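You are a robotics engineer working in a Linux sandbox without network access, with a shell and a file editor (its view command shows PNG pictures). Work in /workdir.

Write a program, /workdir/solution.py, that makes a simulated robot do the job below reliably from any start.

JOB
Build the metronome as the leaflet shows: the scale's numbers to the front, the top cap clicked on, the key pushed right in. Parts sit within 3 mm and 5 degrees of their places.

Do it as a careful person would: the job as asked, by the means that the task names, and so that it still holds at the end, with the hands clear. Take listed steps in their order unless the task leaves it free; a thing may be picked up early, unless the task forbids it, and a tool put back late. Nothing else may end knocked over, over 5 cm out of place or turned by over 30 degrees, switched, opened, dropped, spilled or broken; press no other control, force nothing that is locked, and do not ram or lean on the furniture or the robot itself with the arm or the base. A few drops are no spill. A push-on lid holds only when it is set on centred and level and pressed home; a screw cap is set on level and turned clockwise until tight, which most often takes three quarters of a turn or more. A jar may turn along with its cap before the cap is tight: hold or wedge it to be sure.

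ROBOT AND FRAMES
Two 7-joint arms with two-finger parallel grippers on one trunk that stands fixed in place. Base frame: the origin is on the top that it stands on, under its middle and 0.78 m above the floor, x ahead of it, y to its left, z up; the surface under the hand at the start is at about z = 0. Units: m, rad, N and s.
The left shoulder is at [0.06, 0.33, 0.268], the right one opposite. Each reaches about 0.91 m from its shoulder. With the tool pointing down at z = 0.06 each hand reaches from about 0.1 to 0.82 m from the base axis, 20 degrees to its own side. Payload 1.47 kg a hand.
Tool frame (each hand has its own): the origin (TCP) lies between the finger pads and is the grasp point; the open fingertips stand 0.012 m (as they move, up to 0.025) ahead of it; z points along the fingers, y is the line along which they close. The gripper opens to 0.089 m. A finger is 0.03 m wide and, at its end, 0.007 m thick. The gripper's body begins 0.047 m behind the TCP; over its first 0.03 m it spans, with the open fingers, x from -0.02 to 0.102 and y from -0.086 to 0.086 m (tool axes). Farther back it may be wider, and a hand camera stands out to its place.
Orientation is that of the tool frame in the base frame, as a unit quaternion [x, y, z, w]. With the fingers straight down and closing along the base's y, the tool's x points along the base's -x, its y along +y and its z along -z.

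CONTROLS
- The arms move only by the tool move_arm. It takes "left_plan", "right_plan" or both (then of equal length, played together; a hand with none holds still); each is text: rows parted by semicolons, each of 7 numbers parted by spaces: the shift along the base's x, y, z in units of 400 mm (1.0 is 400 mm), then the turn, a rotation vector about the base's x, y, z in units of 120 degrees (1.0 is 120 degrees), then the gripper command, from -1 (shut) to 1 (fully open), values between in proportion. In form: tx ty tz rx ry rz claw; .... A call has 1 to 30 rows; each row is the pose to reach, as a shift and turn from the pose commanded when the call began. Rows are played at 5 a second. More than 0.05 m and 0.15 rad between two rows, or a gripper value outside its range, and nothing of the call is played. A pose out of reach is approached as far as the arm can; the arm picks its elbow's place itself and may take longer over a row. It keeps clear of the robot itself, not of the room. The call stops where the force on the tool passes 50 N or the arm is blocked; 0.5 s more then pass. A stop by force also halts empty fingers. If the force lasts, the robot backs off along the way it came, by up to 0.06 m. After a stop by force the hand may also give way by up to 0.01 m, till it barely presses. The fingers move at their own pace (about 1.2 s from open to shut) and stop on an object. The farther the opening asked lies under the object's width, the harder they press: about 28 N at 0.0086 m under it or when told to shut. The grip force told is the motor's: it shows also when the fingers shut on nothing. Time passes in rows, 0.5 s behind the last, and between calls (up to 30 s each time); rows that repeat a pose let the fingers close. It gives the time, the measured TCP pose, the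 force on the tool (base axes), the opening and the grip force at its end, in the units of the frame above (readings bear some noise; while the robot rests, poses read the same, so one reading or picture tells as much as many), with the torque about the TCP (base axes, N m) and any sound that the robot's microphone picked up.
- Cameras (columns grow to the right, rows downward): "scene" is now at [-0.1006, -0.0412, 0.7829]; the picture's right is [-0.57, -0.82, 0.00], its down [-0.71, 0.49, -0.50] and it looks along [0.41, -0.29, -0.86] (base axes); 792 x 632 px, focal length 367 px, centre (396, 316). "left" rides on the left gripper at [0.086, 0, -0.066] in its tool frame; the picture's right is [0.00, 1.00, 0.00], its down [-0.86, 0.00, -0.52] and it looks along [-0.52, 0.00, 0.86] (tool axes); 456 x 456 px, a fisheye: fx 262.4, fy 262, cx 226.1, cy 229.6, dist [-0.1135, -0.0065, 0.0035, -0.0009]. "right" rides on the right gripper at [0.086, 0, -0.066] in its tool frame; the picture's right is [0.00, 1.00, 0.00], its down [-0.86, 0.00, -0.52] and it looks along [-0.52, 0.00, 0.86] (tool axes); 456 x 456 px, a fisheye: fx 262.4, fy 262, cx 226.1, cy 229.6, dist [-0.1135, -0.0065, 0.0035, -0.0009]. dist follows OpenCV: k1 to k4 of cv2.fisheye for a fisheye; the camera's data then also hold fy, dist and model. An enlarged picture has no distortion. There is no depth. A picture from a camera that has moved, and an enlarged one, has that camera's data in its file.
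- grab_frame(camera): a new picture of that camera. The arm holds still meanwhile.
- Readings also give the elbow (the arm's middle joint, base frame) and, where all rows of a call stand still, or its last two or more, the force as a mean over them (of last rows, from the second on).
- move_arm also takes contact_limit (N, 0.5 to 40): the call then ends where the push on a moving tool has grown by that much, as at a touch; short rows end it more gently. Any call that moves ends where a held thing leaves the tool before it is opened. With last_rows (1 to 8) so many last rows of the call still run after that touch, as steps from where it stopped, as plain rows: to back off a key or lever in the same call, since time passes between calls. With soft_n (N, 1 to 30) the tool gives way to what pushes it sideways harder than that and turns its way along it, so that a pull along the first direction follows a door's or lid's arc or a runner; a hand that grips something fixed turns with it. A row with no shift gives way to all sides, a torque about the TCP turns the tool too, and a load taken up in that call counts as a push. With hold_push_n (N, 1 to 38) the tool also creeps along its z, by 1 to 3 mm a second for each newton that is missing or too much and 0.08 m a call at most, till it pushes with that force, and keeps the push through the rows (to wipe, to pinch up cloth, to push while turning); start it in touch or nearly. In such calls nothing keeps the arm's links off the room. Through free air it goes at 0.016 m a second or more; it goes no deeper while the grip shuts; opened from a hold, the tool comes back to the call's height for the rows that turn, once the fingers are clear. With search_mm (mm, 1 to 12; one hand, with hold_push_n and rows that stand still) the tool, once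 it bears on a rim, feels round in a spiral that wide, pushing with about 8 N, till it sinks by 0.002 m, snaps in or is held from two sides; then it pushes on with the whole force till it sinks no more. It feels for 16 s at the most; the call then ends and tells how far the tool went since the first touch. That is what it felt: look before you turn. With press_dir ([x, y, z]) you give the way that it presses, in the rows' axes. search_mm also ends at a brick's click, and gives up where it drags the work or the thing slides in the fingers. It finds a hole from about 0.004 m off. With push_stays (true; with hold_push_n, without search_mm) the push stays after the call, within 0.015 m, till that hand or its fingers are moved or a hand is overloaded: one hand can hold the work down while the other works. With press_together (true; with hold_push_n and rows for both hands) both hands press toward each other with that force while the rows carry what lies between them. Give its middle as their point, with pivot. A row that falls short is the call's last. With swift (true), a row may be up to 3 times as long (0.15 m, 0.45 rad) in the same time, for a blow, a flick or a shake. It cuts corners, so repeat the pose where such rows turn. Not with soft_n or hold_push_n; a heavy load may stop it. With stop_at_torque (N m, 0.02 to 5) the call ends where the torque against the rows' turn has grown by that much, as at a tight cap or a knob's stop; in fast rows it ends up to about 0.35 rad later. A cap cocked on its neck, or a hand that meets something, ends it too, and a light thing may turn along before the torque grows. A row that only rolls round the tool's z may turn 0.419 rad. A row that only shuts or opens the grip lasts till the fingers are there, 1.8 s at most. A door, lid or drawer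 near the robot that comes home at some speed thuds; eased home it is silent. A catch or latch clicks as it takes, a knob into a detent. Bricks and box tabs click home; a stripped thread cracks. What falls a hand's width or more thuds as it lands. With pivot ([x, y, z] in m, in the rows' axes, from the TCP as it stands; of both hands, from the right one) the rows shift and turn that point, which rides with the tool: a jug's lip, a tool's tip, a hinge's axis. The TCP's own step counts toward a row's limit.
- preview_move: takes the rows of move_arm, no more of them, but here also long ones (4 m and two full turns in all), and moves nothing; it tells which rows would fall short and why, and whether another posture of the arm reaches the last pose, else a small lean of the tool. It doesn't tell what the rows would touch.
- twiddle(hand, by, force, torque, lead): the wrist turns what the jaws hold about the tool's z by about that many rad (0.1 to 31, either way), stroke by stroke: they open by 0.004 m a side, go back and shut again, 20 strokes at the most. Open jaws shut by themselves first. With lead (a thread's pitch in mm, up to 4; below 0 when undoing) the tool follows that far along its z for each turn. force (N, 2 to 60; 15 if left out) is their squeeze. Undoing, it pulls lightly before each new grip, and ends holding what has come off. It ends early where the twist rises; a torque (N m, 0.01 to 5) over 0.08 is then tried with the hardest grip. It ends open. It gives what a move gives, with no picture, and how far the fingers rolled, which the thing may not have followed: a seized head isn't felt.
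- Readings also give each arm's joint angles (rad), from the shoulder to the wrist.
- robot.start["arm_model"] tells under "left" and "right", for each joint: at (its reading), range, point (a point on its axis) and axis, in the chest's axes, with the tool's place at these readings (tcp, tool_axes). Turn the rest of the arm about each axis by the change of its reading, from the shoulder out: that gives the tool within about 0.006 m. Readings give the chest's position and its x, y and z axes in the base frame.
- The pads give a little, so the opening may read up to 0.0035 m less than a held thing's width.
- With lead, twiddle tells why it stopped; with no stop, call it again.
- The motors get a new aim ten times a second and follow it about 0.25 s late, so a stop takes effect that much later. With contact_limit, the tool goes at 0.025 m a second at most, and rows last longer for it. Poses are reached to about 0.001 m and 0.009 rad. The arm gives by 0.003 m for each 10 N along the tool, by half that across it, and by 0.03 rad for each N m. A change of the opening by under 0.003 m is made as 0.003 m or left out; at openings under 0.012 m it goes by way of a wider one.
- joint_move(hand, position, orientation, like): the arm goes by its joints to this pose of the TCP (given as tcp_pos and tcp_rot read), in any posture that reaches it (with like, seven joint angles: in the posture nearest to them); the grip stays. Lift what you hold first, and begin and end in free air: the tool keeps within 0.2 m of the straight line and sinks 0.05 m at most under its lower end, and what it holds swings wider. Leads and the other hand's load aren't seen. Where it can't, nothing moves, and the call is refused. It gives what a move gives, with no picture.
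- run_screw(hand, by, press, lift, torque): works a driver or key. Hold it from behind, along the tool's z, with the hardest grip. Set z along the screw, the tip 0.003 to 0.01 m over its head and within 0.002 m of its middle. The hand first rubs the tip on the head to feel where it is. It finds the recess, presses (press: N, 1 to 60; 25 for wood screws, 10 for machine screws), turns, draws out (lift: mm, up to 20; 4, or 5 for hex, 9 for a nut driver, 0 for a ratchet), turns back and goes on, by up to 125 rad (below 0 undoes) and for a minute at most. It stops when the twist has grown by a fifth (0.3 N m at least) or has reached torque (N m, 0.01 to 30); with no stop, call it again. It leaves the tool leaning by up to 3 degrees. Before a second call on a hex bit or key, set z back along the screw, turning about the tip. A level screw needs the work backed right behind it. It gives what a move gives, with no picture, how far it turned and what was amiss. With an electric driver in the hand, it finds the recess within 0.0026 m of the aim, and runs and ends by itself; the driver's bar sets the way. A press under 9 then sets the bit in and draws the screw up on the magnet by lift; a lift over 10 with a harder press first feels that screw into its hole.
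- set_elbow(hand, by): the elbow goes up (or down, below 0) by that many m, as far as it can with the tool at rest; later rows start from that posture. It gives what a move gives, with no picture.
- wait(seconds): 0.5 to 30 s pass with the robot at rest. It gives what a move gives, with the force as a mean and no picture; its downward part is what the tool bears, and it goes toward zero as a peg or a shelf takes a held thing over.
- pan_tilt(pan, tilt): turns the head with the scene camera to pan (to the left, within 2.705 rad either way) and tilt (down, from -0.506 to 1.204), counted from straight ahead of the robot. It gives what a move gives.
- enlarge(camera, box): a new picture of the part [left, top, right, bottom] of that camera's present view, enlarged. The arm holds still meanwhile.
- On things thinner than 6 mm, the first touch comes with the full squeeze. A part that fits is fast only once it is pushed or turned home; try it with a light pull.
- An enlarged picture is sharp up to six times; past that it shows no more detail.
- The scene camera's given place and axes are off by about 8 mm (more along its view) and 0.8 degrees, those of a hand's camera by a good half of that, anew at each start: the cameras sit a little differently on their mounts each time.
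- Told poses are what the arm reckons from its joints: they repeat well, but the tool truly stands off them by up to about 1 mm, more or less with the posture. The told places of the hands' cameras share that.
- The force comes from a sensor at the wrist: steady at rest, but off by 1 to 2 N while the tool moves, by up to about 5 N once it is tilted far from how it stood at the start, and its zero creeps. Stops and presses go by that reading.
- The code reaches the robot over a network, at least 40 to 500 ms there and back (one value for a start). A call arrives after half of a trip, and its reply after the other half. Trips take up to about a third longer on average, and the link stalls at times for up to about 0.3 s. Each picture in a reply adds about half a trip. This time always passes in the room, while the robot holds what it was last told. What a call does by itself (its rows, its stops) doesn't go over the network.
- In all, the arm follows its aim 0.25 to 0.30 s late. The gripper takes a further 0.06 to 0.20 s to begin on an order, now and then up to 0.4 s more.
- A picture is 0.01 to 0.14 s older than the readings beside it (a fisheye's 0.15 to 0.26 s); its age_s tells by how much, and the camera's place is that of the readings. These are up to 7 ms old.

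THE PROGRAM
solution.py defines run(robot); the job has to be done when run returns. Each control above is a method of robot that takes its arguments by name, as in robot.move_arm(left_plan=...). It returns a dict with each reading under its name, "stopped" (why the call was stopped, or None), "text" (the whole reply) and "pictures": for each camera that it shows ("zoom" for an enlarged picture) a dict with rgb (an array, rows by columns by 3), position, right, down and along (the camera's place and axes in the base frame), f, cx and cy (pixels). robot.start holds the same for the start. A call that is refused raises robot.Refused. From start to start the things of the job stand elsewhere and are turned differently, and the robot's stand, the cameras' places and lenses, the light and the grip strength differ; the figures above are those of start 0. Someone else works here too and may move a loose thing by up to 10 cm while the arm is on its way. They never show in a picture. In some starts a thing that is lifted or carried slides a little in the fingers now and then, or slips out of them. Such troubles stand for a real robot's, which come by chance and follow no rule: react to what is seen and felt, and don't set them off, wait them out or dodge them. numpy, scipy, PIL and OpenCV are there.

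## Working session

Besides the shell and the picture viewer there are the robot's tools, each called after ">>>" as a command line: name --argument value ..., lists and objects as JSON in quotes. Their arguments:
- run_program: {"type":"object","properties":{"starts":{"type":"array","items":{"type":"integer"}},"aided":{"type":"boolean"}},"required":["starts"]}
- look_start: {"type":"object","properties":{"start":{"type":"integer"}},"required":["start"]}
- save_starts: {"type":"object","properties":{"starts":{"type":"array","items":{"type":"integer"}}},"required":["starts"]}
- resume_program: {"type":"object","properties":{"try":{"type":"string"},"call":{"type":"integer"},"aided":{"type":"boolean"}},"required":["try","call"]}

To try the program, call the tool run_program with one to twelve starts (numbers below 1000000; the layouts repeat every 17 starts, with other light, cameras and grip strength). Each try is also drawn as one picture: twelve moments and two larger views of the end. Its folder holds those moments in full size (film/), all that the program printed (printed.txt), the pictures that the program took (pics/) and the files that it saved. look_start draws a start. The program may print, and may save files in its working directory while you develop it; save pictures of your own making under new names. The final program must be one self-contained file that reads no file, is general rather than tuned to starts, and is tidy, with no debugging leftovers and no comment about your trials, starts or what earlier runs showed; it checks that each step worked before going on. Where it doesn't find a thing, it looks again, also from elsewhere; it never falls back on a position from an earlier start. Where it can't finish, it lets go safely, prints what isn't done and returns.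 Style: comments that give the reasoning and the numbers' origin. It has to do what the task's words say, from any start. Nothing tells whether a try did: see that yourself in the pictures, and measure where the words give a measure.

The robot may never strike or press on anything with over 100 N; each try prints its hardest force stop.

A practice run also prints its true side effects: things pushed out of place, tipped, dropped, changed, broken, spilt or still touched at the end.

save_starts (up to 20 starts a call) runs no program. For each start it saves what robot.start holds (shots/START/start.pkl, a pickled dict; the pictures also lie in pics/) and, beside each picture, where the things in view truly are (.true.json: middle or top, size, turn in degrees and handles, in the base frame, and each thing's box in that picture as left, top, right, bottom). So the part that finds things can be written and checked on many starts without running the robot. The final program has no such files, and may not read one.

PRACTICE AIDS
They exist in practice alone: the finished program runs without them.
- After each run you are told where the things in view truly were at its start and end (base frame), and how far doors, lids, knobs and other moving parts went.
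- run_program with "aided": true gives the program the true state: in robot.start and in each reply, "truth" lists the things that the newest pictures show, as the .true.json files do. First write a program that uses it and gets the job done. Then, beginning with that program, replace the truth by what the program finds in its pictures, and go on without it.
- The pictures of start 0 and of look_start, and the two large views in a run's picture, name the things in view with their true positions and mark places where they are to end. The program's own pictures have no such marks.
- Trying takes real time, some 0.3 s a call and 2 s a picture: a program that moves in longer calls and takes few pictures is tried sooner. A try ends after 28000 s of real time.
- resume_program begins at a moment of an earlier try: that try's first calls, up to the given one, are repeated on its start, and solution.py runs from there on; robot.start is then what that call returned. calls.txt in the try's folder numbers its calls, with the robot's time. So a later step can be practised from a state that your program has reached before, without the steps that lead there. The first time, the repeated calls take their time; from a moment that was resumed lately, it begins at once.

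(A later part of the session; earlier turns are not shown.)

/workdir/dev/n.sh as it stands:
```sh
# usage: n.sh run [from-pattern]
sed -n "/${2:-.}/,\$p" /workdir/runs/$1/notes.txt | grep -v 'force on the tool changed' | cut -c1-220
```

>>> run_program --starts '[0,2,5,9,11,12,13,14,15,16]' --aided true

```text
start 0: the program ran to its end; ended at 1006 s after 572 calls; force stops 0; side effects: none; picture: runs/022_start0/film.png
truly, at the start (base frame, m): clockwork movement middle [0.211, -0.015, 0.028], turned 26.0 degrees; tempo scale middle [0.309, -0.175, 0.083], turned -90.0 degrees; pendulum rod middle [0.302, -0.103, 0.086], turned -90.0 degrees; sliding weight middle [0.221, -0.147, 0.016], turned 131.0 degrees; pyramid case middle [0.233, -0.477, 0.1], turned -25.0 degrees; winding key middle [0.211, -0.601, 0.022], turned -90.0 degrees; top cap middle [0.31, -0.601, 0.022], turned 94.0 degrees; battery tester middle [0.592, 0.07, 0.563], turned 7.0 degrees; mug middle [0.588, -0.119, 0.588], turned -95.0 degrees; desk calculator seven button middle [0.541, -0.261, 0.561], slid to -0.0 (shut 0.0, open 0.003); desk calculator eight button middle [0.566, -0.258, 0.561], slid to -0.0 (shut 0.0, open 0.003); desk calculator four button middle [0.544, -0.287, 0.561], slid to -0.0 (shut 0.0, open 0.003); silver bangle middle [0.28, -0.82, 0.006], turned 0.0 degrees; desk calculator middle [0.582, -0.275, 0.549], turned 7.0 degrees; bench lamp middle [0.501, 0.01, 0.228], turned -90.0 degrees; ultrasonic cleaner start button middle [0.407, -0.72, 0.048], slid to -0.0 (shut 0.0, open 0.003)
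truly, at the end (base frame, m): clockwork movement middle [0.256, -0.302, 0.044], turned -94.0 degrees; tempo scale middle [0.255, -0.303, 0.127], turned -94.0 degrees; pendulum rod middle [0.238, -0.299, 0.115], turned -99.0 degrees; sliding weight middle [0.238, -0.298, 0.135], turned 85.0 degrees; pyramid case middle [0.257, -0.302, 0.116], turned -92.0 degrees; winding key middle [0.25, -0.346, 0.046], turned -95.0 degrees; top cap middle [0.245, -0.302, 0.219], turned -93.0 degrees; metronome plinth middle [0.258, -0.303, 0.023], turned -92.0 degrees; project board middle [0.259, -0.308, 0.019], turned -90.0 degrees; leaflet middle [0.45, -0.31, 0.154], turned -90.0 degrees; ultrasonic cleaner lid middle [0.497, -0.66, 0.124], turned to -0.0 degrees (shut 0.0, open 100.0); ultrasonic cleaner middle [0.478, -0.66, 0.06], turned -90.0 degrees; ultrasonic cleaner start button middle [0.407, -0.72, 0.048], slid to -0.0 (shut 0.0, open 0.003); battery tester middle [0.592, 0.07, 0.563], turned 7.0 degrees; battery tester contact spring middle [0.574, 0.04, 0.574], slid to -0.0 (shut 0.0, open 0.002); cell phone middle [0.595, 0.047, 0.545], turned -75.0 degrees
truly, parts that move: desk calculator seven button slides from 0 (shut) to 3 (open) mm: -0 at the start, -0 to -0 on the way, -0 at the end; desk calculator eight button slides from 0 (shut) to 3 (open) mm: -0 at the start, -0 to -0 on the way, -0 at the end; desk calculator four button slides from 0 (shut) to 3 (open) mm: -0 at the start, -0 to -0 on the way, -0 at the end; ultrasonic cleaner start button slides from 0 (shut) to 3 (open) mm: -0 at the start, -0 to -0 on the way, -0 at the end; ultrasonic cleaner lid turns from 0 (shut) to 100 (open) degrees: -0 at the start, -0 to -0 on the way, -0 at the end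; bench lamp switch slides from 0 (shut) to 2 (open) mm: -0 at the start, -0 to -0 on the way, -0 at the end; battery tester contact spring slides from 0 (shut) to 2 (open) mm: -0 at the start, -0 to -0 on the way, -0 at the end
Trying again: the fingers met something over the key.
Stopped: the fingers met something over the key. Not fitted: key.

start 2: the program ran to its end; ended at 685 s after 329 calls; force stops 0; side effects: none; picture: runs/022_start2/film.png
truly, at the start (base frame, m): clockwork movement middle [0.22, -0.066, 0.028], turned 63.0 degrees; tempo scale middle [0.309, -0.225, 0.083], turned -90.0 degrees; pendulum rod middle [0.302, -0.153, 0.086], turned -90.0 degrees; sliding weight middle [0.225, -0.255, 0.016], turned 172.0 degrees; pyramid case middle [0.208, -0.508, 0.1], turned -150.0 degrees; winding key middle [0.211, -0.651, 0.022], turned -90.0 degrees; top cap middle [0.326, -0.65, 0.022], turned -69.0 degrees; mug middle [0.588, -0.169, 0.588], turned -95.0 degrees; silver bangle middle [0.28, -0.87, 0.006], turned 0.0 degrees; bench lamp middle [0.501, -0.04, 0.228], turned -90.0 degrees; ultrasonic cleaner start button middle [0.407, -0.77, 0.048], slid to -0.0 (shut 0.0, open 0.003); desk calculator middle [0.588, -0.333, 0.549], turned 8.0 degrees; running medal middle [0.36, -0.88, 0.003], turned 0.0 degrees
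truly, at the end (base frame, m): clockwork movement middle [0.258, -0.359, 0.044], turned -92.0 degrees; tempo scale middle [0.256, -0.358, 0.127], turned -92.0 degrees; pendulum rod middle [0.238, -0.36, 0.115], turned -105.0 degrees; sliding weight middle [0.238, -0.361, 0.135], turned 157.0 degrees; pyramid case middle [0.259, -0.36, 0.116], turned -90.0 degrees; winding key middle [0.211, -0.651, 0.022], turned -90.0 degrees; top cap middle [0.246, -0.36, 0.22], turned -1.0 degrees; leaflet middle [0.45, -0.36, 0.154], turned -90.0 degrees; metronome plinth middle [0.26, -0.36, 0.023], turned -90.0 degrees; project board middle [0.259, -0.36, 0.019], turned -90.0 degrees; desk calculator middle [0.588, -0.333, 0.549], turned 8.0 degrees
truly, parts that move: ultrasonic cleaner start button slides from 0 (shut) to 3 (open) mm: -0 at the start, -0 to -0 on the way, -0 at the end; ultrasonic cleaner lid turns from 0 (shut) to 100 (open) degrees: -0 at the start, -0 to -0 on the way, -0 at the end; bench lamp switch slides from 0 (shut) to 2 (open) mm: -0 at the start, -0 to -0 on the way, -0 at the end
Trying again: the arm was stopped on its way.
Trying again: the arm was stopped on its way.
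Trying again: the arm was stopped on its way.
Trying again: the arm was stopped on its way.
Trying again: the arm was stopped on its way.
Trying again: the arm was stopped on its way.
Stopped: the arm was stopped on its way. Not fitted: cap, key.

start 5: the program ran to its end; ended at 1022 s after 458 calls; force stops 0; side effects: none; picture: runs/022_start5/film.png
truly, at the start (base frame, m): clockwork movement middle [0.261, -0.143, 0.028], turned -140.0 degrees; tempo scale middle [0.309, -0.275, 0.083], turned -90.0 degrees; pendulum rod middle [0.302, -0.203, 0.086], turned -90.0 degrees; sliding weight middle [0.205, -0.295, 0.016], turned 172.0 degrees; pyramid case middle [0.207, -0.569, 0.1], turned 20.0 degrees; winding key middle [0.211, -0.701, 0.022], turned -90.0 degrees; top cap middle [0.315, -0.69, 0.022], turned 83.0 degrees; mug middle [0.588, -0.219, 0.588], turned -95.0 degrees; silver bangle middle [0.28, -0.92, 0.006], turned 0.0 degrees; desk calculator seven button middle [0.538, -0.363, 0.561], slid to -0.0 (shut 0.0, open 0.003); bench lamp middle [0.501, -0.09, 0.228], turned -90.0 degrees; ultrasonic cleaner start button middle [0.407, -0.82, 0.048], slid to -0.0 (shut 0.0, open 0.003); desk calculator eight button middle [0.564, -0.361, 0.561], slid to -0.0 (shut 0.0, open 0.003); desk calculator four button middle [0.54, -0.389, 0.561], slid to -0.0 (shut 0.0, open 0.003); desk calculator nine button middle [0.59, -0.359, 0.561], slid to -0.0 (shut 0.0, open 0.003); running medal middle [0.36, -0.93, 0.003], turned 0.0 degrees
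truly, at the end (base frame, m): clockwork movement middle [0.257, -0.403, 0.044], turned -93.0 degrees; tempo scale middle [0.255, -0.403, 0.127], turned -93.0 degrees; pendulum rod middle [0.237, -0.403, 0.116], turned -108.0 degrees; sliding weight middle [0.236, -0.404, 0.135], turned 155.0 degrees; pyramid case middle [0.26, -0.404, 0.116], turned -91.0 degrees; winding key middle [0.252, -0.447, 0.046], turned -93.0 degrees; top cap middle [0.248, -0.404, 0.219], turned -91.0 degrees; ultrasonic cleaner lid middle [0.497, -0.76, 0.124], turned to -0.0 degrees (shut 0.0, open 100.0); ultrasonic cleaner start button middle [0.407, -0.82, 0.048], slid to -0.0 (shut 0.0, open 0.003); ultrasonic cleaner middle [0.478, -0.76, 0.06], turned -90.0 degrees; leaflet middle [0.45, -0.41, 0.154], turned -90.0 degrees; metronome plinth middle [0.259, -0.404, 0.023], turned -91.0 degrees; battery charger middle [0.452, -0.52, 0.016], turned -90.0 degrees; project board middle [0.259, -0.408, 0.019], turned -90.0 degrees; rechargeable battery middle [0.552, 0.055, 0.547], turned -92.0 degrees; silver bangle middle [0.28, -0.92, 0.006], turned 0.0 degrees
truly, parts that move: desk calculator seven button slides from 0 (shut) to 3 (open) mm: -0 at the start, -0 to -0 on the way, -0 at the end; ultrasonic cleaner start button slides from 0 (shut) to 3 (open) mm: -0 at the start, -0 to -0 on the way, -0 at the end; desk calculator eight button slides from 0 (shut) to 3 (open) mm: -0 at the start, -0 to -0 on the way, -0 at the end; desk calculator four button slides from 0 (shut) to 3 (open) mm: -0 at the start, -0 to -0 on the way, -0 at the end; desk calculator nine button slides from 0 (shut) to 3 (open) mm: -0 at the start, -0 to -0 on the way, -0 at the end; ultrasonic cleaner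 lid turns from 0 (shut) to 100 (open) degrees: -0 at the start, -0 to -0 on the way, -0 at the end; desk calculator one button slides from 0 (shut) to 3 (open) mm: -0 at the start, -0 to -0 on the way, -0 at the end; desk calculator clear button slides from 0 (shut) to 3 (open) mm: -0 at the start, -0 to -0 on the way, -0 at the end
Trying again: the arm was stopped on its way.
Trying again: the arm was stopped on its way.
Trying again: the hand can't get at the key.
The metronome is built.

start 9: the program ran to its end; ended at 383 s after 167 calls; force stops 0; side effects: none; picture: runs/022_start9/film.png
truly, at the start (base frame, m): clockwork movement middle [0.256, -0.204, 0.028], turned -174.0 degrees; tempo scale middle [0.309, -0.175, 0.083], turned -90.0 degrees; pendulum rod middle [0.302, -0.103, 0.086], turned -90.0 degrees; sliding weight middle [0.197, -0.015, 0.016], turned 99.0 degrees; pyramid case middle [0.272, -0.485, 0.1], turned -96.0 degrees; winding key middle [0.212, -0.601, 0.022], turned -90.0 degrees; top cap middle [0.297, -0.595, 0.022], turned -90.0 degrees; mug middle [0.588, -0.119, 0.588], turned -95.0 degrees; desk calculator seven button middle [0.559, -0.268, 0.561], slid to -0.0 (shut 0.0, open 0.003); rechargeable battery middle [0.565, 0.257, 0.547], turned -87.0 degrees; desk calculator eight button middle [0.585, -0.265, 0.561], slid to -0.0 (shut 0.0, open 0.003); desk calculator four button middle [0.562, -0.294, 0.561], slid to -0.0 (shut 0.0, open 0.003); bench lamp middle [0.501, 0.01, 0.228], turned -90.0 degrees; desk calculator middle [0.6, -0.282, 0.549], turned 5.0 degrees; silver bangle middle [0.28, -0.82, 0.006], turned 0.0 degrees
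truly, at the end (base frame, m): clockwork movement middle [0.256, -0.311, 0.044], turned -90.0 degrees; tempo scale middle [0.213, -0.199, 0.01], turned -98.0 degrees; pendulum rod middle [0.302, -0.103, 0.086], turned -90.0 degrees; sliding weight middle [0.197, -0.015, 0.016], turned 99.0 degrees; pyramid case middle [0.272, -0.485, 0.1], turned -96.0 degrees; winding key middle [0.212, -0.601, 0.022], turned -90.0 degrees; metronome plinth middle [0.259, -0.31, 0.023], turned -90.0 degrees; project board middle [0.259, -0.31, 0.019], turned -90.0 degrees; leaflet middle [0.45, -0.31, 0.154], turned -90.0 degrees; rechargeable battery middle [0.565, 0.257, 0.547], turned -87.0 degrees; battery tester middle [0.584, 0.068, 0.563], turned 12.0 degrees; battery tester contact spring middle [0.569, 0.036, 0.574], slid to -0.0 (shut 0.0, open 0.002); cell phone middle [0.589, 0.045, 0.545], turned -71.0 degrees; battery tester test button middle [0.608, 0.053, 0.576], slid to -0.0 (shut 0.0, open 0.003); battery charger plug middle [0.688, -0.38, 0.15], turned -90.0 degrees; ultrasonic cleaner lid middle [0.497, -0.66, 0.124], turned to -0.0 degrees (shut 0.0, open 100.0)
truly, parts that move: desk calculator seven button slides from 0 (shut) to 3 (open) mm: -0 at the start, -0 to -0 on the way, -0 at the end; desk calculator eight button slides from 0 (shut) to 3 (open) mm: -0 at the start, -0 to -0 on the way, -0 at the end; desk calculator four button slides from 0 (shut) to 3 (open) mm: -0 at the start, -0 to -0 on the way, -0 at the end; ultrasonic cleaner start button slides from 0 (shut) to 3 (open) mm: -0 at the start, -0 to -0 on the way, -0 at the end; ultrasonic cleaner lid turns from 0 (shut) to 100 (open) degrees: -0 at the start, -0 to -0 on the way, -0 at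 the end; bench lamp switch slides from 0 (shut) to 2 (open) mm: -0 at the start, -0 to -0 on the way, -0 at the end; battery tester contact spring slides from 0 (shut) to 2 (open) mm: -0 at the start, -0 to -0 on the way, -0 at the end; battery tester test button slides from 0 (shut) to 3 (open) mm: -0 at the start, -0 to -0 on the way, -0 at the end
Trying again: the scale slipped out of the fingers.
Trying again: the fingers shut to 0.0 mm on the scale.
Trying again: the fingers shut to 0.0 mm on the scale.
Trying again: the fingers shut to 0.0 mm on the scale.
Trying again: the fingers shut to 0.0 mm on the scale.
Trying again: the fingers shut to 0.0 mm on the scale.
Trying again: the fingers shut to 0.0 mm on the scale.
Stopped: the fingers shut to 0.0 mm on the scale. Not fitted: scale, rod, weight, case, cap, key.

start 11: the program ran to its end; ended at 725 s after 329 calls; force stops 0; side effects: none; picture: runs/022_start11/film.png
truly, at the start (base frame, m): clockwork movement middle [0.22, -0.135, 0.028], turned -82.0 degrees; tempo scale middle [0.309, -0.125, 0.083], turned -90.0 degrees; pendulum rod middle [0.302, -0.053, 0.086], turned -90.0 degrees; sliding weight middle [0.231, -0.041, 0.016], turned 40.0 degrees; pyramid case middle [0.264, -0.396, 0.1], turned -177.0 degrees; winding key middle [0.211, -0.551, 0.022], turned -90.0 degrees; top cap middle [0.31, -0.546, 0.022], turned 47.0 degrees; mug middle [0.588, -0.069, 0.588], turned -95.0 degrees; desk calculator middle [0.598, -0.227, 0.549], turned 7.0 degrees; silver bangle middle [0.28, -0.77, 0.006], turned 0.0 degrees; bench lamp middle [0.501, 0.06, 0.228], turned -90.0 degrees; leaflet middle [0.45, -0.26, 0.154], turned -90.0 degrees; denim patch middle [0.263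, -0.946, 0.001], its own corners [[0.198, -1.015, 0.001], [0.326, -1.008, 0.005], [0.325, -0.881, 0.001], [0.197, -0.887, 0.001]], 100% lying open; running medal middle [0.36, -0.78, 0.003], turned 0.0 degrees; ultrasonic cleaner start button middle [0.407, -0.67, 0.048], slid to -0.0 (shut 0.0, open 0.003)
truly, at the end (base frame, m): clockwork movement middle [0.257, -0.259, 0.044], turned -92.0 degrees; tempo scale middle [0.255, -0.259, 0.127], turned -92.0 degrees; pendulum rod middle [0.238, -0.256, 0.115], turned -138.0 degrees; sliding weight middle [0.237, -0.255, 0.135], turned 51.0 degrees; pyramid case middle [0.258, -0.26, 0.116], turned -91.0 degrees; winding key middle [0.254, -0.303, 0.047], turned -90.0 degrees; top cap middle [0.246, -0.26, 0.219], turned -1.0 degrees; ultrasonic cleaner lid middle [0.497, -0.61, 0.124], turned to -0.0 degrees (shut 0.0, open 100.0); ultrasonic cleaner start button middle [0.407, -0.67, 0.048], slid to -0.0 (shut 0.0, open 0.003); ultrasonic cleaner middle [0.478, -0.61, 0.06], turned -90.0 degrees; leaflet middle [0.45, -0.26, 0.154], turned -90.0 degrees; metronome plinth middle [0.259, -0.26, 0.023], turned -90.0 degrees; project board middle [0.259, -0.259, 0.019], turned -90.0 degrees; silver bangle middle [0.28, -0.77, 0.006], turned 0.0 degrees; running medal middle [0.36, -0.78, 0.003], turned 0.0 degrees; pencil cup middle [0.6, -0.47, 0.048], turned 0.0 degrees
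truly, parts that move: ultrasonic cleaner start button slides from 0 (shut) to 3 (open) mm: -0 at the start, -0 to -0 on the way, -0 at the end; ultrasonic cleaner lid turns from 0 (shut) to 100 (open) degrees: -0 at the start, -0 to -0 on the way, -0 at the end; sewing machine presser foot lever slides from 0 (shut) to 16 (open) mm: 0 at the start, 0 to 0 on the way, 0 at the end; bench lamp switch slides from 0 (shut) to 2 (open) mm: -0 at the start, -0 to -0 on the way, -0 at the end
The metronome is built.

start 12: the program ran to its end; ended at 516 s after 257 calls; force stops 0; side effects: none; picture: runs/022_start12/film.png
truly, at the start (base frame, m): clockwork movement middle [0.2, -0.106, 0.028], turned 147.0 degrees; tempo scale middle [0.309, -0.175, 0.083], turned -90.0 degrees; pendulum rod middle [0.302, -0.103, 0.086], turned -90.0 degrees; sliding weight middle [0.196, -0.03, 0.016], turned 44.0 degrees; pyramid case middle [0.2, -0.471, 0.1], turned -93.0 degrees; winding key middle [0.211, -0.601, 0.022], turned -90.0 degrees; top cap middle [0.321, -0.59, 0.022], turned 154.0 degrees; mug middle [0.588, -0.119, 0.588], turned -95.0 degrees; bench lamp middle [0.501, 0.01, 0.228], turned -90.0 degrees; silver bangle middle [0.28, -0.82, 0.006], turned 0.0 degrees; leaflet middle [0.45, -0.31, 0.154], turned -90.0 degrees
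truly, at the end (base frame, m): clockwork movement middle [0.258, -0.309, 0.044], turned -92.0 degrees; tempo scale middle [0.256, -0.308, 0.127], turned -92.0 degrees; pendulum rod middle [0.237, -0.308, 0.115], turned -107.0 degrees; sliding weight middle [0.237, -0.308, 0.135], turned -25.0 degrees; pyramid case middle [0.26, -0.31, 0.116], turned -90.0 degrees; winding key middle [0.254, -0.353, 0.047], turned -92.0 degrees; top cap middle [0.248, -0.31, 0.219], turned -179.0 degrees; ultrasonic cleaner lid middle [0.497, -0.66, 0.124], turned to -0.0 degrees (shut 0.0, open 100.0); ultrasonic cleaner start button middle [0.407, -0.72, 0.048], slid to -0.0 (shut 0.0, open 0.003); ultrasonic cleaner middle [0.478, -0.66, 0.06], turned -90.0 degrees; leaflet middle [0.45, -0.31, 0.154], turned -90.0 degrees; metronome plinth middle [0.26, -0.31, 0.023], turned -90.0 degrees; project board middle [0.259, -0.31, 0.019], turned -90.0 degrees; silver bangle middle [0.28, -0.82, 0.006], turned 0.0 degrees; running medal middle [0.36, -0.83, 0.003], turned 0.0 degrees; battery tester middle [0.592, 0.047, 0.563], turned 5.0 degrees
truly, parts that move: ultrasonic cleaner start button slides from 0 (shut) to 3 (open) mm: -0 at the start, -0 to -0 on the way, -0 at the end; ultrasonic cleaner lid turns from 0 (shut) to 100 (open) degrees: -0 at the start, -0 to -0 on the way, -0 at the end; bench lamp switch slides from 0 (shut) to 2 (open) mm: -0 at the start, -0 to -0 on the way, -0 at the end
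The metronome is built.

start 13: the program ran to its end; ended at 556 s after 281 calls; force stops 0; side effects: none; picture: runs/022_start13/film.png
truly, at the start (base frame, m): clockwork movement middle [0.23, -0.041, 0.028], turned 107.0 degrees; tempo scale middle [0.309, -0.175, 0.083], turned -90.0 degrees; pendulum rod middle [0.302, -0.103, 0.086], turned -90.0 degrees; sliding weight middle [0.258, -0.207, 0.016], turned -30.0 degrees; pyramid case middle [0.272, -0.485, 0.1], turned -96.0 degrees; winding key middle [0.212, -0.601, 0.022], turned -90.0 degrees; top cap middle [0.297, -0.595, 0.022], turned -90.0 degrees; cell phone middle [0.583, 0.045, 0.545], turned -78.0 degrees; mug middle [0.588, -0.119, 0.588], turned -95.0 degrees; desk calculator middle [0.595, -0.275, 0.549], turned 10.0 degrees; silver bangle middle [0.28, -0.82, 0.006], turned 0.0 degrees; bench lamp middle [0.501, 0.01, 0.228], turned -90.0 degrees; ultrasonic cleaner start button middle [0.407, -0.72, 0.048], slid to -0.0 (shut 0.0, open 0.003); running medal middle [0.36, -0.83, 0.003], turned 0.0 degrees; leaflet middle [0.45, -0.31, 0.154], turned -90.0 degrees
truly, at the end (base frame, m): clockwork movement middle [0.258, -0.309, 0.044], turned -92.0 degrees; tempo scale middle [0.255, -0.309, 0.127], turned -93.0 degrees; pendulum rod middle [0.238, -0.31, 0.115], turned -108.0 degrees; sliding weight middle [0.237, -0.311, 0.135], turned -66.0 degrees; pyramid case middle [0.259, -0.308, 0.116], turned -90.0 degrees; winding key middle [0.254, -0.353, 0.046], turned -91.0 degrees; top cap middle [0.247, -0.308, 0.219], turned -90.0 degrees; ultrasonic cleaner lid middle [0.497, -0.66, 0.124], turned to -0.0 degrees (shut 0.0, open 100.0); ultrasonic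 cleaner start button middle [0.407, -0.72, 0.048], slid to -0.0 (shut 0.0, open 0.003); ultrasonic cleaner middle [0.478, -0.66, 0.06], turned -90.0 degrees; leaflet middle [0.45, -0.31, 0.154], turned -90.0 degrees; metronome plinth middle [0.259, -0.31, 0.023], turned -90.0 degrees; project board middle [0.259, -0.31, 0.019], turned -90.0 degrees; silver bangle middle [0.28, -0.82, 0.006], turned 0.0 degrees; battery tester middle [0.581, 0.069, 0.563], turned 4.0 degrees; battery tester contact spring middle [0.562, 0.039, 0.574], slid to -0.0 (shut 0.0, open 0.002)
truly, parts that move: ultrasonic cleaner start button slides from 0 (shut) to 3 (open) mm: -0 at the start, -0 to -0 on the way, -0 at the end; ultrasonic cleaner lid turns from 0 (shut) to 100 (open) degrees: -0 at the start, -0 to -0 on the way, -0 at the end; bench lamp switch slides from 0 (shut) to 2 (open) mm: -0 at the start, -0 to -0 on the way, -0 at the end; battery tester contact spring slides from 0 (shut) to 2 (open) mm: -0 at the start, -0 to -0 on the way, -0 at the end
The metronome is built.

start 14: the program ran to its end; ended at 587 s after 222 calls; force stops 0; side effects: none; picture: runs/022_start14/film.png
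truly, at the start (base frame, m): clockwork movement middle [0.258, -0.187, 0.028], turned -6.0 degrees; tempo scale middle [0.309, -0.175, 0.083], turned -90.0 degrees; pendulum rod middle [0.302, -0.103, 0.086], turned -90.0 degrees; sliding weight middle [0.26, -0.127, 0.016], turned -98.0 degrees; pyramid case middle [0.222, -0.452, 0.1], turned 78.0 degrees; winding key middle [0.211, -0.601, 0.022], turned -90.0 degrees; top cap middle [0.286, -0.592, 0.022], turned -72.0 degrees; mug middle [0.588, -0.119, 0.588], turned -95.0 degrees; silver bangle middle [0.28, -0.82, 0.006], turned 0.0 degrees; desk calculator seven button middle [0.542, -0.258, 0.561], slid to -0.0 (shut 0.0, open 0.003); desk calculator eight button middle [0.568, -0.256, 0.561], slid to -0.0 (shut 0.0, open 0.003); desk calculator four button middle [0.544, -0.284, 0.561], slid to -0.0 (shut 0.0, open 0.003); desk calculator nine button middle [0.594, -0.254, 0.561], slid to -0.0 (shut 0.0, open 0.003); desk calculator middle [0.582, -0.273, 0.549], turned 4.0 degrees; desk calculator five button middle [0.57, -0.282, 0.561], slid to -0.0 (shut 0.0, open 0.003); desk calculator one button middle [0.546, -0.31, 0.561], slid to -0.0 (shut 0.0, open 0.003)
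truly, at the end (base frame, m): clockwork movement middle [0.258, -0.311, 0.044], turned -90.0 degrees; tempo scale middle [0.256, -0.311, 0.127], turned -90.0 degrees; pendulum rod middle [0.273, -0.394, 0.021], turned -139.0 degrees; sliding weight middle [0.26, -0.127, 0.016], turned -98.0 degrees; pyramid case middle [0.222, -0.452, 0.1], turned 78.0 degrees; winding key middle [0.211, -0.601, 0.022], turned -90.0 degrees; top cap middle [0.286, -0.592, 0.022], turned -72.0 degrees; metronome plinth middle [0.26, -0.31, 0.023], turned -90.0 degrees; project board middle [0.259, -0.31, 0.019], turned -90.0 degrees; leaflet middle [0.45, -0.31, 0.154], turned -90.0 degrees; battery tester middle [0.577, 0.051, 0.563], turned 8.0 degrees; battery tester contact spring middle [0.559, 0.02, 0.574], slid to -0.0 (shut 0.0, open 0.002); cell phone middle [0.58, 0.027, 0.545], turned -75.0 degrees; battery tester test button middle [0.599, 0.033, 0.576], slid to -0.0 (shut 0.0, open 0.003)
truly, parts that move: desk calculator seven button slides from 0 (shut) to 3 (open) mm: -0 at the start, -0 to -0 on the way, -0 at the end; desk calculator eight button slides from 0 (shut) to 3 (open) mm: -0 at the start, -0 to -0 on the way, -0 at the end; desk calculator four button slides from 0 (shut) to 3 (open) mm: -0 at the start, -0 to -0 on the way, -0 at the end; desk calculator nine button slides from 0 (shut) to 3 (open) mm: -0 at the start, -0 to -0 on the way, -0 at the end; desk calculator five button slides from 0 (shut) to 3 (open) mm: -0 at the start, -0 to -0 on the way, -0 at the end; desk calculator one button slides from 0 (shut) to 3 (open) mm: -0 at the start, -0 to -0 on the way, -0 at the end; ultrasonic cleaner start button slides from 0 (shut) to 3 (open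) mm: -0 at the start, -0 to -0 on the way, -0 at the end; ultrasonic cleaner lid turns from 0 (shut) to 100 (open) degrees: -0 at the start, -0 to -0 on the way, -0 at the end
Trying again: the rod is not on its seat.
Trying again: the fingers shut to 0.0 mm on the rod.
Trying again: the fingers shut to 0.0 mm on the rod.
Trying again: the fingers shut to 0.0 mm on the rod.
Trying again: the fingers shut to 0.0 mm on the rod.
Trying again: the fingers shut to 0.0 mm on the rod.
Trying again: the fingers shut to 0.0 mm on the rod.
Stopped: the fingers shut to 0.0 mm on the rod. Not fitted: rod, weight, case, cap, key.

start 15: the program ran to its end; ended at 586 s after 320 calls; force stops 0; side effects: none; picture: runs/022_start15/film.png
truly, at the start (base frame, m): clockwork movement middle [0.258, -0.047, 0.028], turned -159.0 degrees; tempo scale middle [0.309, -0.175, 0.083], turned -90.0 degrees; pendulum rod middle [0.302, -0.103, 0.086], turned -90.0 degrees; sliding weight middle [0.264, -0.199, 0.016], turned -72.0 degrees; pyramid case middle [0.265, -0.463, 0.1], turned 80.0 degrees; winding key middle [0.212, -0.601, 0.022], turned -90.0 degrees; top cap middle [0.297, -0.595, 0.022], turned -90.0 degrees; mug middle [0.588, -0.119, 0.588], turned -95.0 degrees; desk calculator seven button middle [0.546, -0.265, 0.561], slid to -0.0 (shut 0.0, open 0.003); desk calculator eight button middle [0.572, -0.26, 0.561], slid to -0.0 (shut 0.0, open 0.003); desk calculator four button middle [0.551, -0.29, 0.561], slid to -0.0 (shut 0.0, open 0.003); silver bangle middle [0.28, -0.82, 0.006], turned 0.0 degrees; desk calculator nine button middle [0.597, -0.255, 0.561], slid to -0.0 (shut 0.0, open 0.003); desk calculator middle [0.588, -0.275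, 0.549], turned 11.0 degrees; desk calculator five button middle [0.577, -0.285, 0.561], slid to -0.0 (shut 0.0, open 0.003); desk calculator one button middle [0.556, -0.316, 0.561], slid to -0.0 (shut 0.0, open 0.003)
truly, at the end (base frame, m): clockwork movement middle [0.258, -0.305, 0.044], turned -92.0 degrees; tempo scale middle [0.256, -0.305, 0.127], turned -91.0 degrees; pendulum rod middle [0.238, -0.303, 0.115], turned -108.0 degrees; sliding weight middle [0.238, -0.302, 0.135], turned -106.0 degrees; pyramid case middle [0.259, -0.306, 0.116], turned -91.0 degrees; winding key middle [0.254, -0.349, 0.047], turned -93.0 degrees; top cap middle [0.246, -0.306, 0.219], turned -91.0 degrees; ultrasonic cleaner lid middle [0.497, -0.66, 0.124], turned to -0.0 degrees (shut 0.0, open 100.0); ultrasonic cleaner start button middle [0.407, -0.72, 0.048], slid to -0.0 (shut 0.0, open 0.003); ultrasonic cleaner middle [0.478, -0.66, 0.06], turned -90.0 degrees; leaflet middle [0.45, -0.31, 0.154], turned -90.0 degrees; metronome plinth middle [0.26, -0.306, 0.023], turned -91.0 degrees; project board middle [0.259, -0.309, 0.019], turned -90.0 degrees; silver bangle middle [0.28, -0.82, 0.006], turned 0.0 degrees; running medal middle [0.36, -0.83, 0.003], turned 0.0 degrees; battery tester middle [0.585, 0.037, 0.563], turned 5.0 degrees
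truly, parts that move: desk calculator seven button slides from 0 (shut) to 3 (open) mm: -0 at the start, -0 to -0 on the way, -0 at the end; desk calculator eight button slides from 0 (shut) to 3 (open) mm: -0 at the start, -0 to -0 on the way, -0 at the end; desk calculator four button slides from 0 (shut) to 3 (open) mm: -0 at the start, -0 to -0 on the way, -0 at the end; desk calculator nine button slides from 0 (shut) to 3 (open) mm: -0 at the start, -0 to -0 on the way, -0 at the end; desk calculator five button slides from 0 (shut) to 3 (open) mm: -0 at the start, -0 to -0 on the way, -0 at the end; desk calculator one button slides from 0 (shut) to 3 (open) mm: -0 at the start, -0 to -0 on the way, -0 at the end; ultrasonic cleaner start button slides from 0 (shut) to 3 (open) mm: -0 at the start, -0 to -0 on the way, -0 at the end; ultrasonic cleaner lid turns from 0 (shut) to 100 (open) degrees: -0 at the start, -0 to -0 on the way, -0 at the end
The metronome is built.

start 16: the program ran to its end; ended at 1179 s after 587 calls; force stops 0; side effects: none; picture: runs/022_start16/film.png
truly, at the start (base frame, m): clockwork movement middle [0.259, -0.253, 0.028], turned -87.0 degrees; tempo scale middle [0.309, -0.225, 0.083], turned -90.0 degrees; pendulum rod middle [0.302, -0.153, 0.086], turned -90.0 degrees; sliding weight middle [0.278, -0.072, 0.016], turned 61.0 degrees; pyramid case middle [0.232, -0.541, 0.1], turned 174.0 degrees; winding key middle [0.211, -0.651, 0.022], turned -90.0 degrees; top cap middle [0.296, -0.645, 0.022], turned -90.0 degrees; cell phone middle [0.593, -0.034, 0.545], turned -85.0 degrees; mug middle [0.588, -0.169, 0.588], turned -95.0 degrees; silver bangle middle [0.28, -0.87, 0.006], turned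 0.0 degrees; desk calculator seven button middle [0.555, -0.319, 0.561], slid to -0.0 (shut 0.0, open 0.003); bench lamp middle [0.501, -0.04, 0.228], turned -90.0 degrees; ultrasonic cleaner start button middle [0.407, -0.77, 0.048], slid to -0.0 (shut 0.0, open 0.003); desk calculator eight button middle [0.581, -0.318, 0.561], slid to -0.0 (shut 0.0, open 0.003); desk calculator four button middle [0.555, -0.345, 0.561], slid to -0.0 (shut 0.0, open 0.003); running medal middle [0.36, -0.88, 0.003], turned 0.0 degrees
truly, at the end (base frame, m): clockwork movement middle [0.259, -0.351, 0.044], turned -93.0 degrees; tempo scale middle [0.256, -0.35, 0.127], turned -93.0 degrees; pendulum rod middle [0.243, -0.349, 0.115], turned -112.0 degrees; sliding weight middle [0.244, -0.349, 0.135], turned 18.0 degrees; pyramid case middle [0.26, -0.352, 0.116], turned -91.0 degrees; winding key middle [0.254, -0.395, 0.046], turned -93.0 degrees; top cap middle [0.247, -0.352, 0.219], turned -90.0 degrees; metronome plinth middle [0.261, -0.352, 0.023], turned -91.0 degrees; project board middle [0.26, -0.357, 0.019], turned -90.0 degrees; leaflet middle [0.45, -0.36, 0.154], turned -90.0 degrees; battery charger middle [0.452, -0.47, 0.016], turned -90.0 degrees; ultrasonic cleaner lid middle [0.497, -0.71, 0.124], turned to -0.0 degrees (shut 0.0, open 100.0); ultrasonic cleaner start button middle [0.407, -0.77, 0.048], slid to -0.0 (shut 0.0, open 0.003); ultrasonic cleaner middle [0.478, -0.71, 0.06], turned -90.0 degrees; pencil cup middle [0.6, -0.57, 0.048], turned 0.0 degrees; rechargeable battery middle [0.649, 0.081, 0.547], turned -105.0 degrees
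truly, parts that move: desk calculator seven button slides from 0 (shut) to 3 (open) mm: -0 at the start, -0 to -0 on the way, -0 at the end; ultrasonic cleaner start button slides from 0 (shut) to 3 (open) mm: -0 at the start, -0 to -0 on the way, -0 at the end; desk calculator eight button slides from 0 (shut) to 3 (open) mm: -0 at the start, -0 to -0 on the way, -0 at the end; desk calculator four button slides from 0 (shut) to 3 (open) mm: -0 at the start, -0 to -0 on the way, -0 at the end; ultrasonic cleaner lid turns from 0 (shut) to 100 (open) degrees: -0 at the start, -0 to -0 on the way, -0 at the end; desk calculator one button slides from 0 (shut) to 3 (open) mm: -0 at the start, -0 to -0 on the way, -0 at the end; desk calculator clear button slides from 0 (shut) to 3 (open) mm: -0 at the start, -0 to -0 on the way, -0 at the end; desk calculator zero button slides from 0 (shut) to 3 (open) mm: -0 at the start, -0 to -0 on the way, -0 at the end
Stopped: the key does not stay in its place. Not fitted: key.
```

```bash
cd /workdir; sh dev/n.sh 022_start0 '== key' | head -70
```

```text
212 == key 0 False False
215 see key [1.8 2.3 0.1 0.2 -0.8 0.7] 0.59
218 see key [0.5 -0.2 0.1 0.2 0.4 0.5] 0.54
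221 held key [-0.0 -0.2 0.2 0.1 -0.0 0.2] 0.67 0.64
228 held key [0.4 -0.0 0.0 0.1 -0.0 -0.2] 0.61 0.63
228 base plinth [0.8 -0.1 0.0 -0.0 -0.0 0.3] 0.62
230 left 8.52 force [0.2 1.0 -0.8] at [0.2 -8.5 0.5 -0.1 -0.2 -0.2]
231 back 1.60 0.87 0.20 -231.80
233 back 3.10 1.78 0.10 -231.80
235 back 4.90 2.88 3.00 -232.10
236 back 5.70 0.72 3.10 -232.10
237 back 6.11 0.89 3.20 -232.10
238 back 6.40 0.99 3.30 -232.10
239 back 6.01 0.72 3.30 -232.10
240 back 6.30 0.92 3.30 -232.10
241 back 5.50 0.69 3.00 -232.00
242 back 6.30 1.22 3.00 -232.00
244 back 8.01 2.17 5.00 -232.20
246 back 10.31 1.71 5.20 -232.20
248 back 12.61 3.05 8.30 -232.40
250 back 9.00 -1.87 6.10 -232.20
252 back 4.39 -3.16 4.30 -231.90
254 back 1.59 -3.34 2.70 -231.70
254 press 8.2:2 8.2:3 7.3:5 6.2:6 4.9:6 3.6:6 2.4:6 0.8:6 -0.9:6 -2.5:6 -2.7:8 -2.9:10 -3.0:13 -3.3:9 -3.0:4 -3.1:2 force [1.9 -1.6 1.5] True [0.1 3.1 0.0 0.1 -0.1 -0.4]
265 check plinth [-0.6 1.1 -0.0 0.0 0.0 -0.1] 0.69
265 proud [-1.0 3.6 0.8 1.9 -0.2 -1.1] 0.54
265 check key [-0.8 3.5 0.1 0.4 -0.3 -1.3] 0.51
265 == key 0 True False
276 back 2.60 0.44 1.30 -231.90
278 back 4.81 1.82 1.20 -231.80
280 back 7.11 3.36 5.40 -232.30
281 back 9.61 1.24 5.20 -232.20
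283 back 11.82 2.42 5.40 -232.20
285 back 13.32 3.33 8.80 -232.60
287 back 16.33 2.04 8.90 -232.50
288 back 11.30 -1.43 9.00 -232.50
290 back 8.49 -3.41 6.80 -232.20
292 back 3.88 -4.00 6.30 -232.10
294 back 3.08 -3.83 3.50 -231.60
296 back 1.17 -2.42 1.30 -231.30
296 press -3.6:3 -3.6:5 -3.6:7 -3.7:10 -3.7:12 -3.9:13 -4.0:16 -4.1:11 -4.0:8 -4.1:4 -3.9:3 -3.8:1 force [2.4 -1.2 1.7] True [-1.0 3.9 0.1 0.6 -0.4 -1.4]
307 check plinth [-0.4 1.0 -0.0 0.0 0.0 -0.0] 0.69
307 proud [-1.4 3.6 0.3 1.8 0.5 -2.4] 0.52
307 check key [-1.5 3.6 -0.1 0.4 0.4 -2.1] 0.50
307 == key 0 True False
319 back 2.90 1.85 0.00 -231.20
321 back 4.80 3.21 2.60 -231.50
323 back 7.01 1.99 4.60 -231.70
325 back 10.12 1.98 4.90 -231.70
327 back 12.22 3.29 8.30 -232.10
328 back 14.42 1.36 8.30 -232.10
330 back 16.72 2.80 8.60 -232.00
332 back 18.93 2.28 10.60 -232.10
334 back 19.92 2.75 13.40 -232.30
335 back 22.03 1.06 13.70 -232.10
337 back 23.53 2.06 14.00 -232.00
338 stop fell short
338 back 23.32 1.42 14.20 -231.90
340 back 23.91 1.52 16.30 -231.80
341 back 23.33 -0.97 16.60 -231.80
343 back 19.30 -3.37 13.40 -231.60
345 back 15.89 -2.55 13.40 -231.70
347 back 11.57 -5.55 10.00 -231.20
348 stop fell short
349 back 8.87 -4.26 7.10 -230.80
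351 back 4.66 -3.98 4.90 -230.60
353 back 1.96 -3.59 2.50 -230.30
353 press -3.5:3 -3.7:5 -3.8:7 -3.8:10 -4.0:12 -4.1:14 -4.2:17 -4.5:19 -4.7:20 -5.4:22 -5.7:24 -6.7:23 -8.5:24 -10.1:23 -10.1:19 -9.8:16 -9.9:12 -9.8:9 -9.6:5 -9.6:2 force [3.7 -2.0 1.9] False [-1.7 9.6 -2.8 0.6 0.2 -2.4
355 stop fell short
364 check plinth [-0.5 2.1 0.0 0.0 0.0 -0.1] 0.69
```

```bash
cd /workdir && sh dev/n.sh 022_start2 '== cap' | head -30; echo ------; sh dev/n.sh 022_start5 | grep -n -B3 -A3 'TROUBLE' | head -70
```

```text
228 == cap 32 False False
231 see cap [-0.0 1.5 -0.1 -0.0 -0.1 0.0] 0.62
234 see cap [-0.5 0.1 0.3 -0.0 -0.0 -0.1] 0.55
237 held cap [0.7 -0.5 -0.3 -0.6 -0.4 0.2] 0.59 0.61
240 SLID
240 held cap [-0.8 0.9 -0.4 2.0 1.1 0.1] 0.64 0.64
240 base case [-0.8 0.1 0.0 -0.0 0.0 -0.0] 0.67
242 left 1.65 force [-0.2 -0.3 0.3] at [0.3 -0.5 1.7 0.0 -0.2 0.2]
264 press 1.7:3 1.7:8 1.6:10 1.5:15 1.1:16 0.6:18 0.6:22 0.5:27 0.5:30 0.5:34 0.4:36 0.4:41 0.4:38 0.2:40 0.2:40 0.2:35 0.3:28 0.3:23 0.3:16 0.3:11 0.7:7 1.1:1 force [-0.2 -0.5 1.0] False [-1.2 -0.4 1.1 -0.1 -0.2 0.1]
271 check case [-0.6 -1.3 0.4 0.1 -0.0 -0.1] 0.65
271 proud [-1.0 0.4 1.8 0.3 2.1 -1.0] 0.52
271 check cap [-0.3 -0.3 0.2 0.0 0.0 -0.4] 0.45
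271 == cap 0 True False
272 stop fell short
272 TROUBLE the arm was stopped on its way
277 find key [-48.0 -291.1 14.0 0.0 2.1 -0.5] 1.00
282 find plinth [-0.2 1.6 0.2 0.0 0.1 0.0] 1.00
282 find cap [-13.8 -0.7 197.6 0.1 0.1 -0.7] 1.00
282 == cap 0 True False
283 stop fell short
283 TROUBLE the arm was stopped on its way
288 find key [-48.1 -289.5 14.0 -0.0 2.0 -0.7] 1.00
293 find plinth [-0.2 1.4 0.1 0.0 0.1 0.0] 1.00
293 find cap [-13.8 -0.4 197.6 0.1 0.1 -0.5] 1.00
293 == cap 0 True False
294 stop fell short
294 TROUBLE the arm was stopped on its way
299 find key [-47.9 -291.2 14.0 0.0 1.8 -0.8] 1.00
304 find plinth [-0.3 1.3 0.1 0.0 0.1 0.1] 1.00
304 find cap [-13.7 -0.5 197.6 0.1 0.1 -0.4] 1.00
------
61-144 press 0.6:2 0.8:7 0.7:2 force [-0.2 0.4 2.5] True [-0.4 -0.6 0.7 0.1 4.4 -1.2]
62-146 settle [0.2 -0.7 0.8 -0.0 0.0 0.0] [0.4 -0.2 4.6]
63-153 stop fell short
64:153 TROUBLE the arm was stopped on its way
65-157 find case [-53.9 -159.2 -0.1 0.1 0.1 110.3] 0.60
66-157 find key [-50.2 -290.5 14.0 0.0 2.0 -1.0] 1.00
67-157 find cap [54.0 -280.0 0.2 -0.0 -0.0 -6.2] 0.72
--
155-342 back 1.92 -3.01 2.49 -327.70
156-342 press 11.7:7 11.6:9 11.1:11 10.0:12 8.2:11 7.7:12 6.5:12 5.5:12 5.0:14 4.6:15 3.3:16 2.1:17 1.9:18 1.7:21 1.7:21 1.0:23 -0.1:23 -1.6:24 -2.0:26 -2.3:27 -2.9:28 -3.7:30 -4.0:30 -4.1:32 -4.4:34 -5.1:35 -5.4:36 -5.4:36 
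157-349 stop fell short
158:349 TROUBLE the arm was stopped on its way
159-353 find key [-6.5 -34.3 38.5 -0.2 -2.1 -1.5] 1.00
160-358 find plinth [-0.3 3.2 0.2 -0.0 -0.1 0.1] 1.00
161:358 TROUBLE the hand can't get at the key
162-363 find key [-6.2 -39.5 38.4 0.1 -0.2 -1.6] 1.00
163-368 find plinth [-0.9 2.9 0.1 -0.0 -0.1 0.0] 1.00
164-368 == key 0 True False
```

```bash
cd /workdir && sh dev/n.sh 022_start9 '== scale' | head -20; echo ------; sh dev/n.sh 022_start14 '== rod' | head -30
```

```text
64 == scale 1 False False
66 see scale [-0.7 -0.0 0.0 -0.0 1.5 -1.2] 0.76
69 see scale [0.2 0.1 -0.0 0.0 -0.0 0.2] 0.77
72 SLID
72 held scale [-0.5 9.3 -13.4 3.1 0.1 0.2] 0.83 0.83
73 stop stopped in row 5 (right hand): the held thing left the tool; the commanded pose is now the measured one
73 TROUBLE the scale slipped out of the fingers
78 find case [13.2 -174.8 0.0 -0.1 0.0 -5.5] 0.60
78 find key [-47.9 -290.6 14.0 -0.0 2.2 -0.5] 1.00
78 find cap [38.1 -285.7 0.0 0.1 0.0 179.7] 0.72
80 find rod [41.2 205.4 0.0 -1.1 0.3 -0.0] 1.00
80 find weight [-63.4 293.6 0.1 0.0 0.0 8.3] 0.71
83 find scale [-5.1 1.1 44.5 -3.5 -1.2 -0.2] 1.00
83 find plinth [-0.8 -0.4 -0.0 0.0 -0.0 -0.1] 1.00
83 == scale 0 True False
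88 TROUBLE the fingers shut to 0.0 mm on the scale
92 find case [13.3 -175.5 -0.0 -0.2 0.0 -5.4] 0.64
92 find key [-47.8 -291.0 14.0 -0.0 2.0 -0.4] 1.00
92 find cap [38.6 -286.0 -0.0 0.1 -0.0 179.2] 0.70
94 find rod [41.3 205.4 0.0 -1.1 0.2 -0.0] 1.00
------
85 == rod 0 False False
87 see rod [0.1 -0.1 -0.0 -0.5 0.2 -0.0] 0.67
90 see rod [0.2 0.0 -0.0 0.1 0.0 0.0] 0.65
93 held rod [-0.9 0.3 -0.1 0.2 0.2 -0.0] 0.48 0.48
96 held rod [0.6 -0.4 0.1 -0.2 -0.2 0.0] 0.57 0.54
96 base movement [0.3 0.0 -0.0 0.0 0.0 0.5] 0.72
98 left 26.17 force [-0.3 -0.2 1.3] at [-1.9 -0.2 26.2 -0.0 0.5 1.4]
99 search force [1.0 1.0 5.9] at [-0.8 -1.4 25.7 0.7 0.3 0.2]
104 held rod [-3.1 -0.2 0.1 -0.0 1.3 -0.0] 0.58 0.57
104 base movement [-0.2 0.0 0.0 0.0 -0.0 0.1] 0.72
106 left 25.65 force [-0.4 -0.1 0.6] at [-1.5 -2.3 25.6 -0.9 0.4 1.1]
107 search force [0.9 1.4 5.1] at [-0.2 -2.9 25.2 -0.1 -0.4 0.1]
112 held rod [-1.6 0.1 -0.1 0.1 0.5 -0.0] 0.56 0.55
112 base movement [0.3 -0.1 -0.0 0.0 0.0 0.1] 0.72
114 left 25.21 force [0.1 -0.4 0.5] at [-2.8 -1.9 25.2 -0.7 0.9 0.5]
115 search force [1.6 1.0 5.7] at [-1.0 -3.2 25.0 -0.1 0.2 -0.2]
120 held rod [-1.5 -0.2 -0.3 -0.1 0.3 -0.0] 0.49 0.55
120 base movement [0.0 -0.2 0.0 0.0 0.0 -0.0] 0.73
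121 stop fell short
122 left 24.66 force [-0.2 0.0 0.5] at [-2.7 -2.0 24.7 -0.6 0.5 0.9]
123 stop stopped in row 3 (right hand): it sank and bears again, or is held from two sides; the commanded pose is now the measured one
123 search force [0.0 -0.2 0.6] at [-3.8 -4.7 -16.0 -0.3 0.3 0.9]
123 press force [0.0 -0.2 0.6] False [-3.8 -4.7 -16.0 -0.3 0.3 0.9]
125 settle [-0.1 0.2 -15.1 0.0 0.0 -0.2] [-0.8 0.0 -0.4]
134 check movement [0.6 -0.7 -0.1 -0.0 -0.2 0.4] 0.53
134 check scale [-0.6 0.1 0.1 -0.1 0.3 0.0] 0.65
134 proud [1.9 -0.8 4.2 -7.4 -5.6 -0.1] 0.31
134 check rod [-0.5 1.1 -0.1 -5.7 -3.5 0.8] 0.25
134 TROUBLE the rod is not on its seat
138 find case [-36.8 -142.0 0.1 -0.2 -0.0 167.6] 0.60
```

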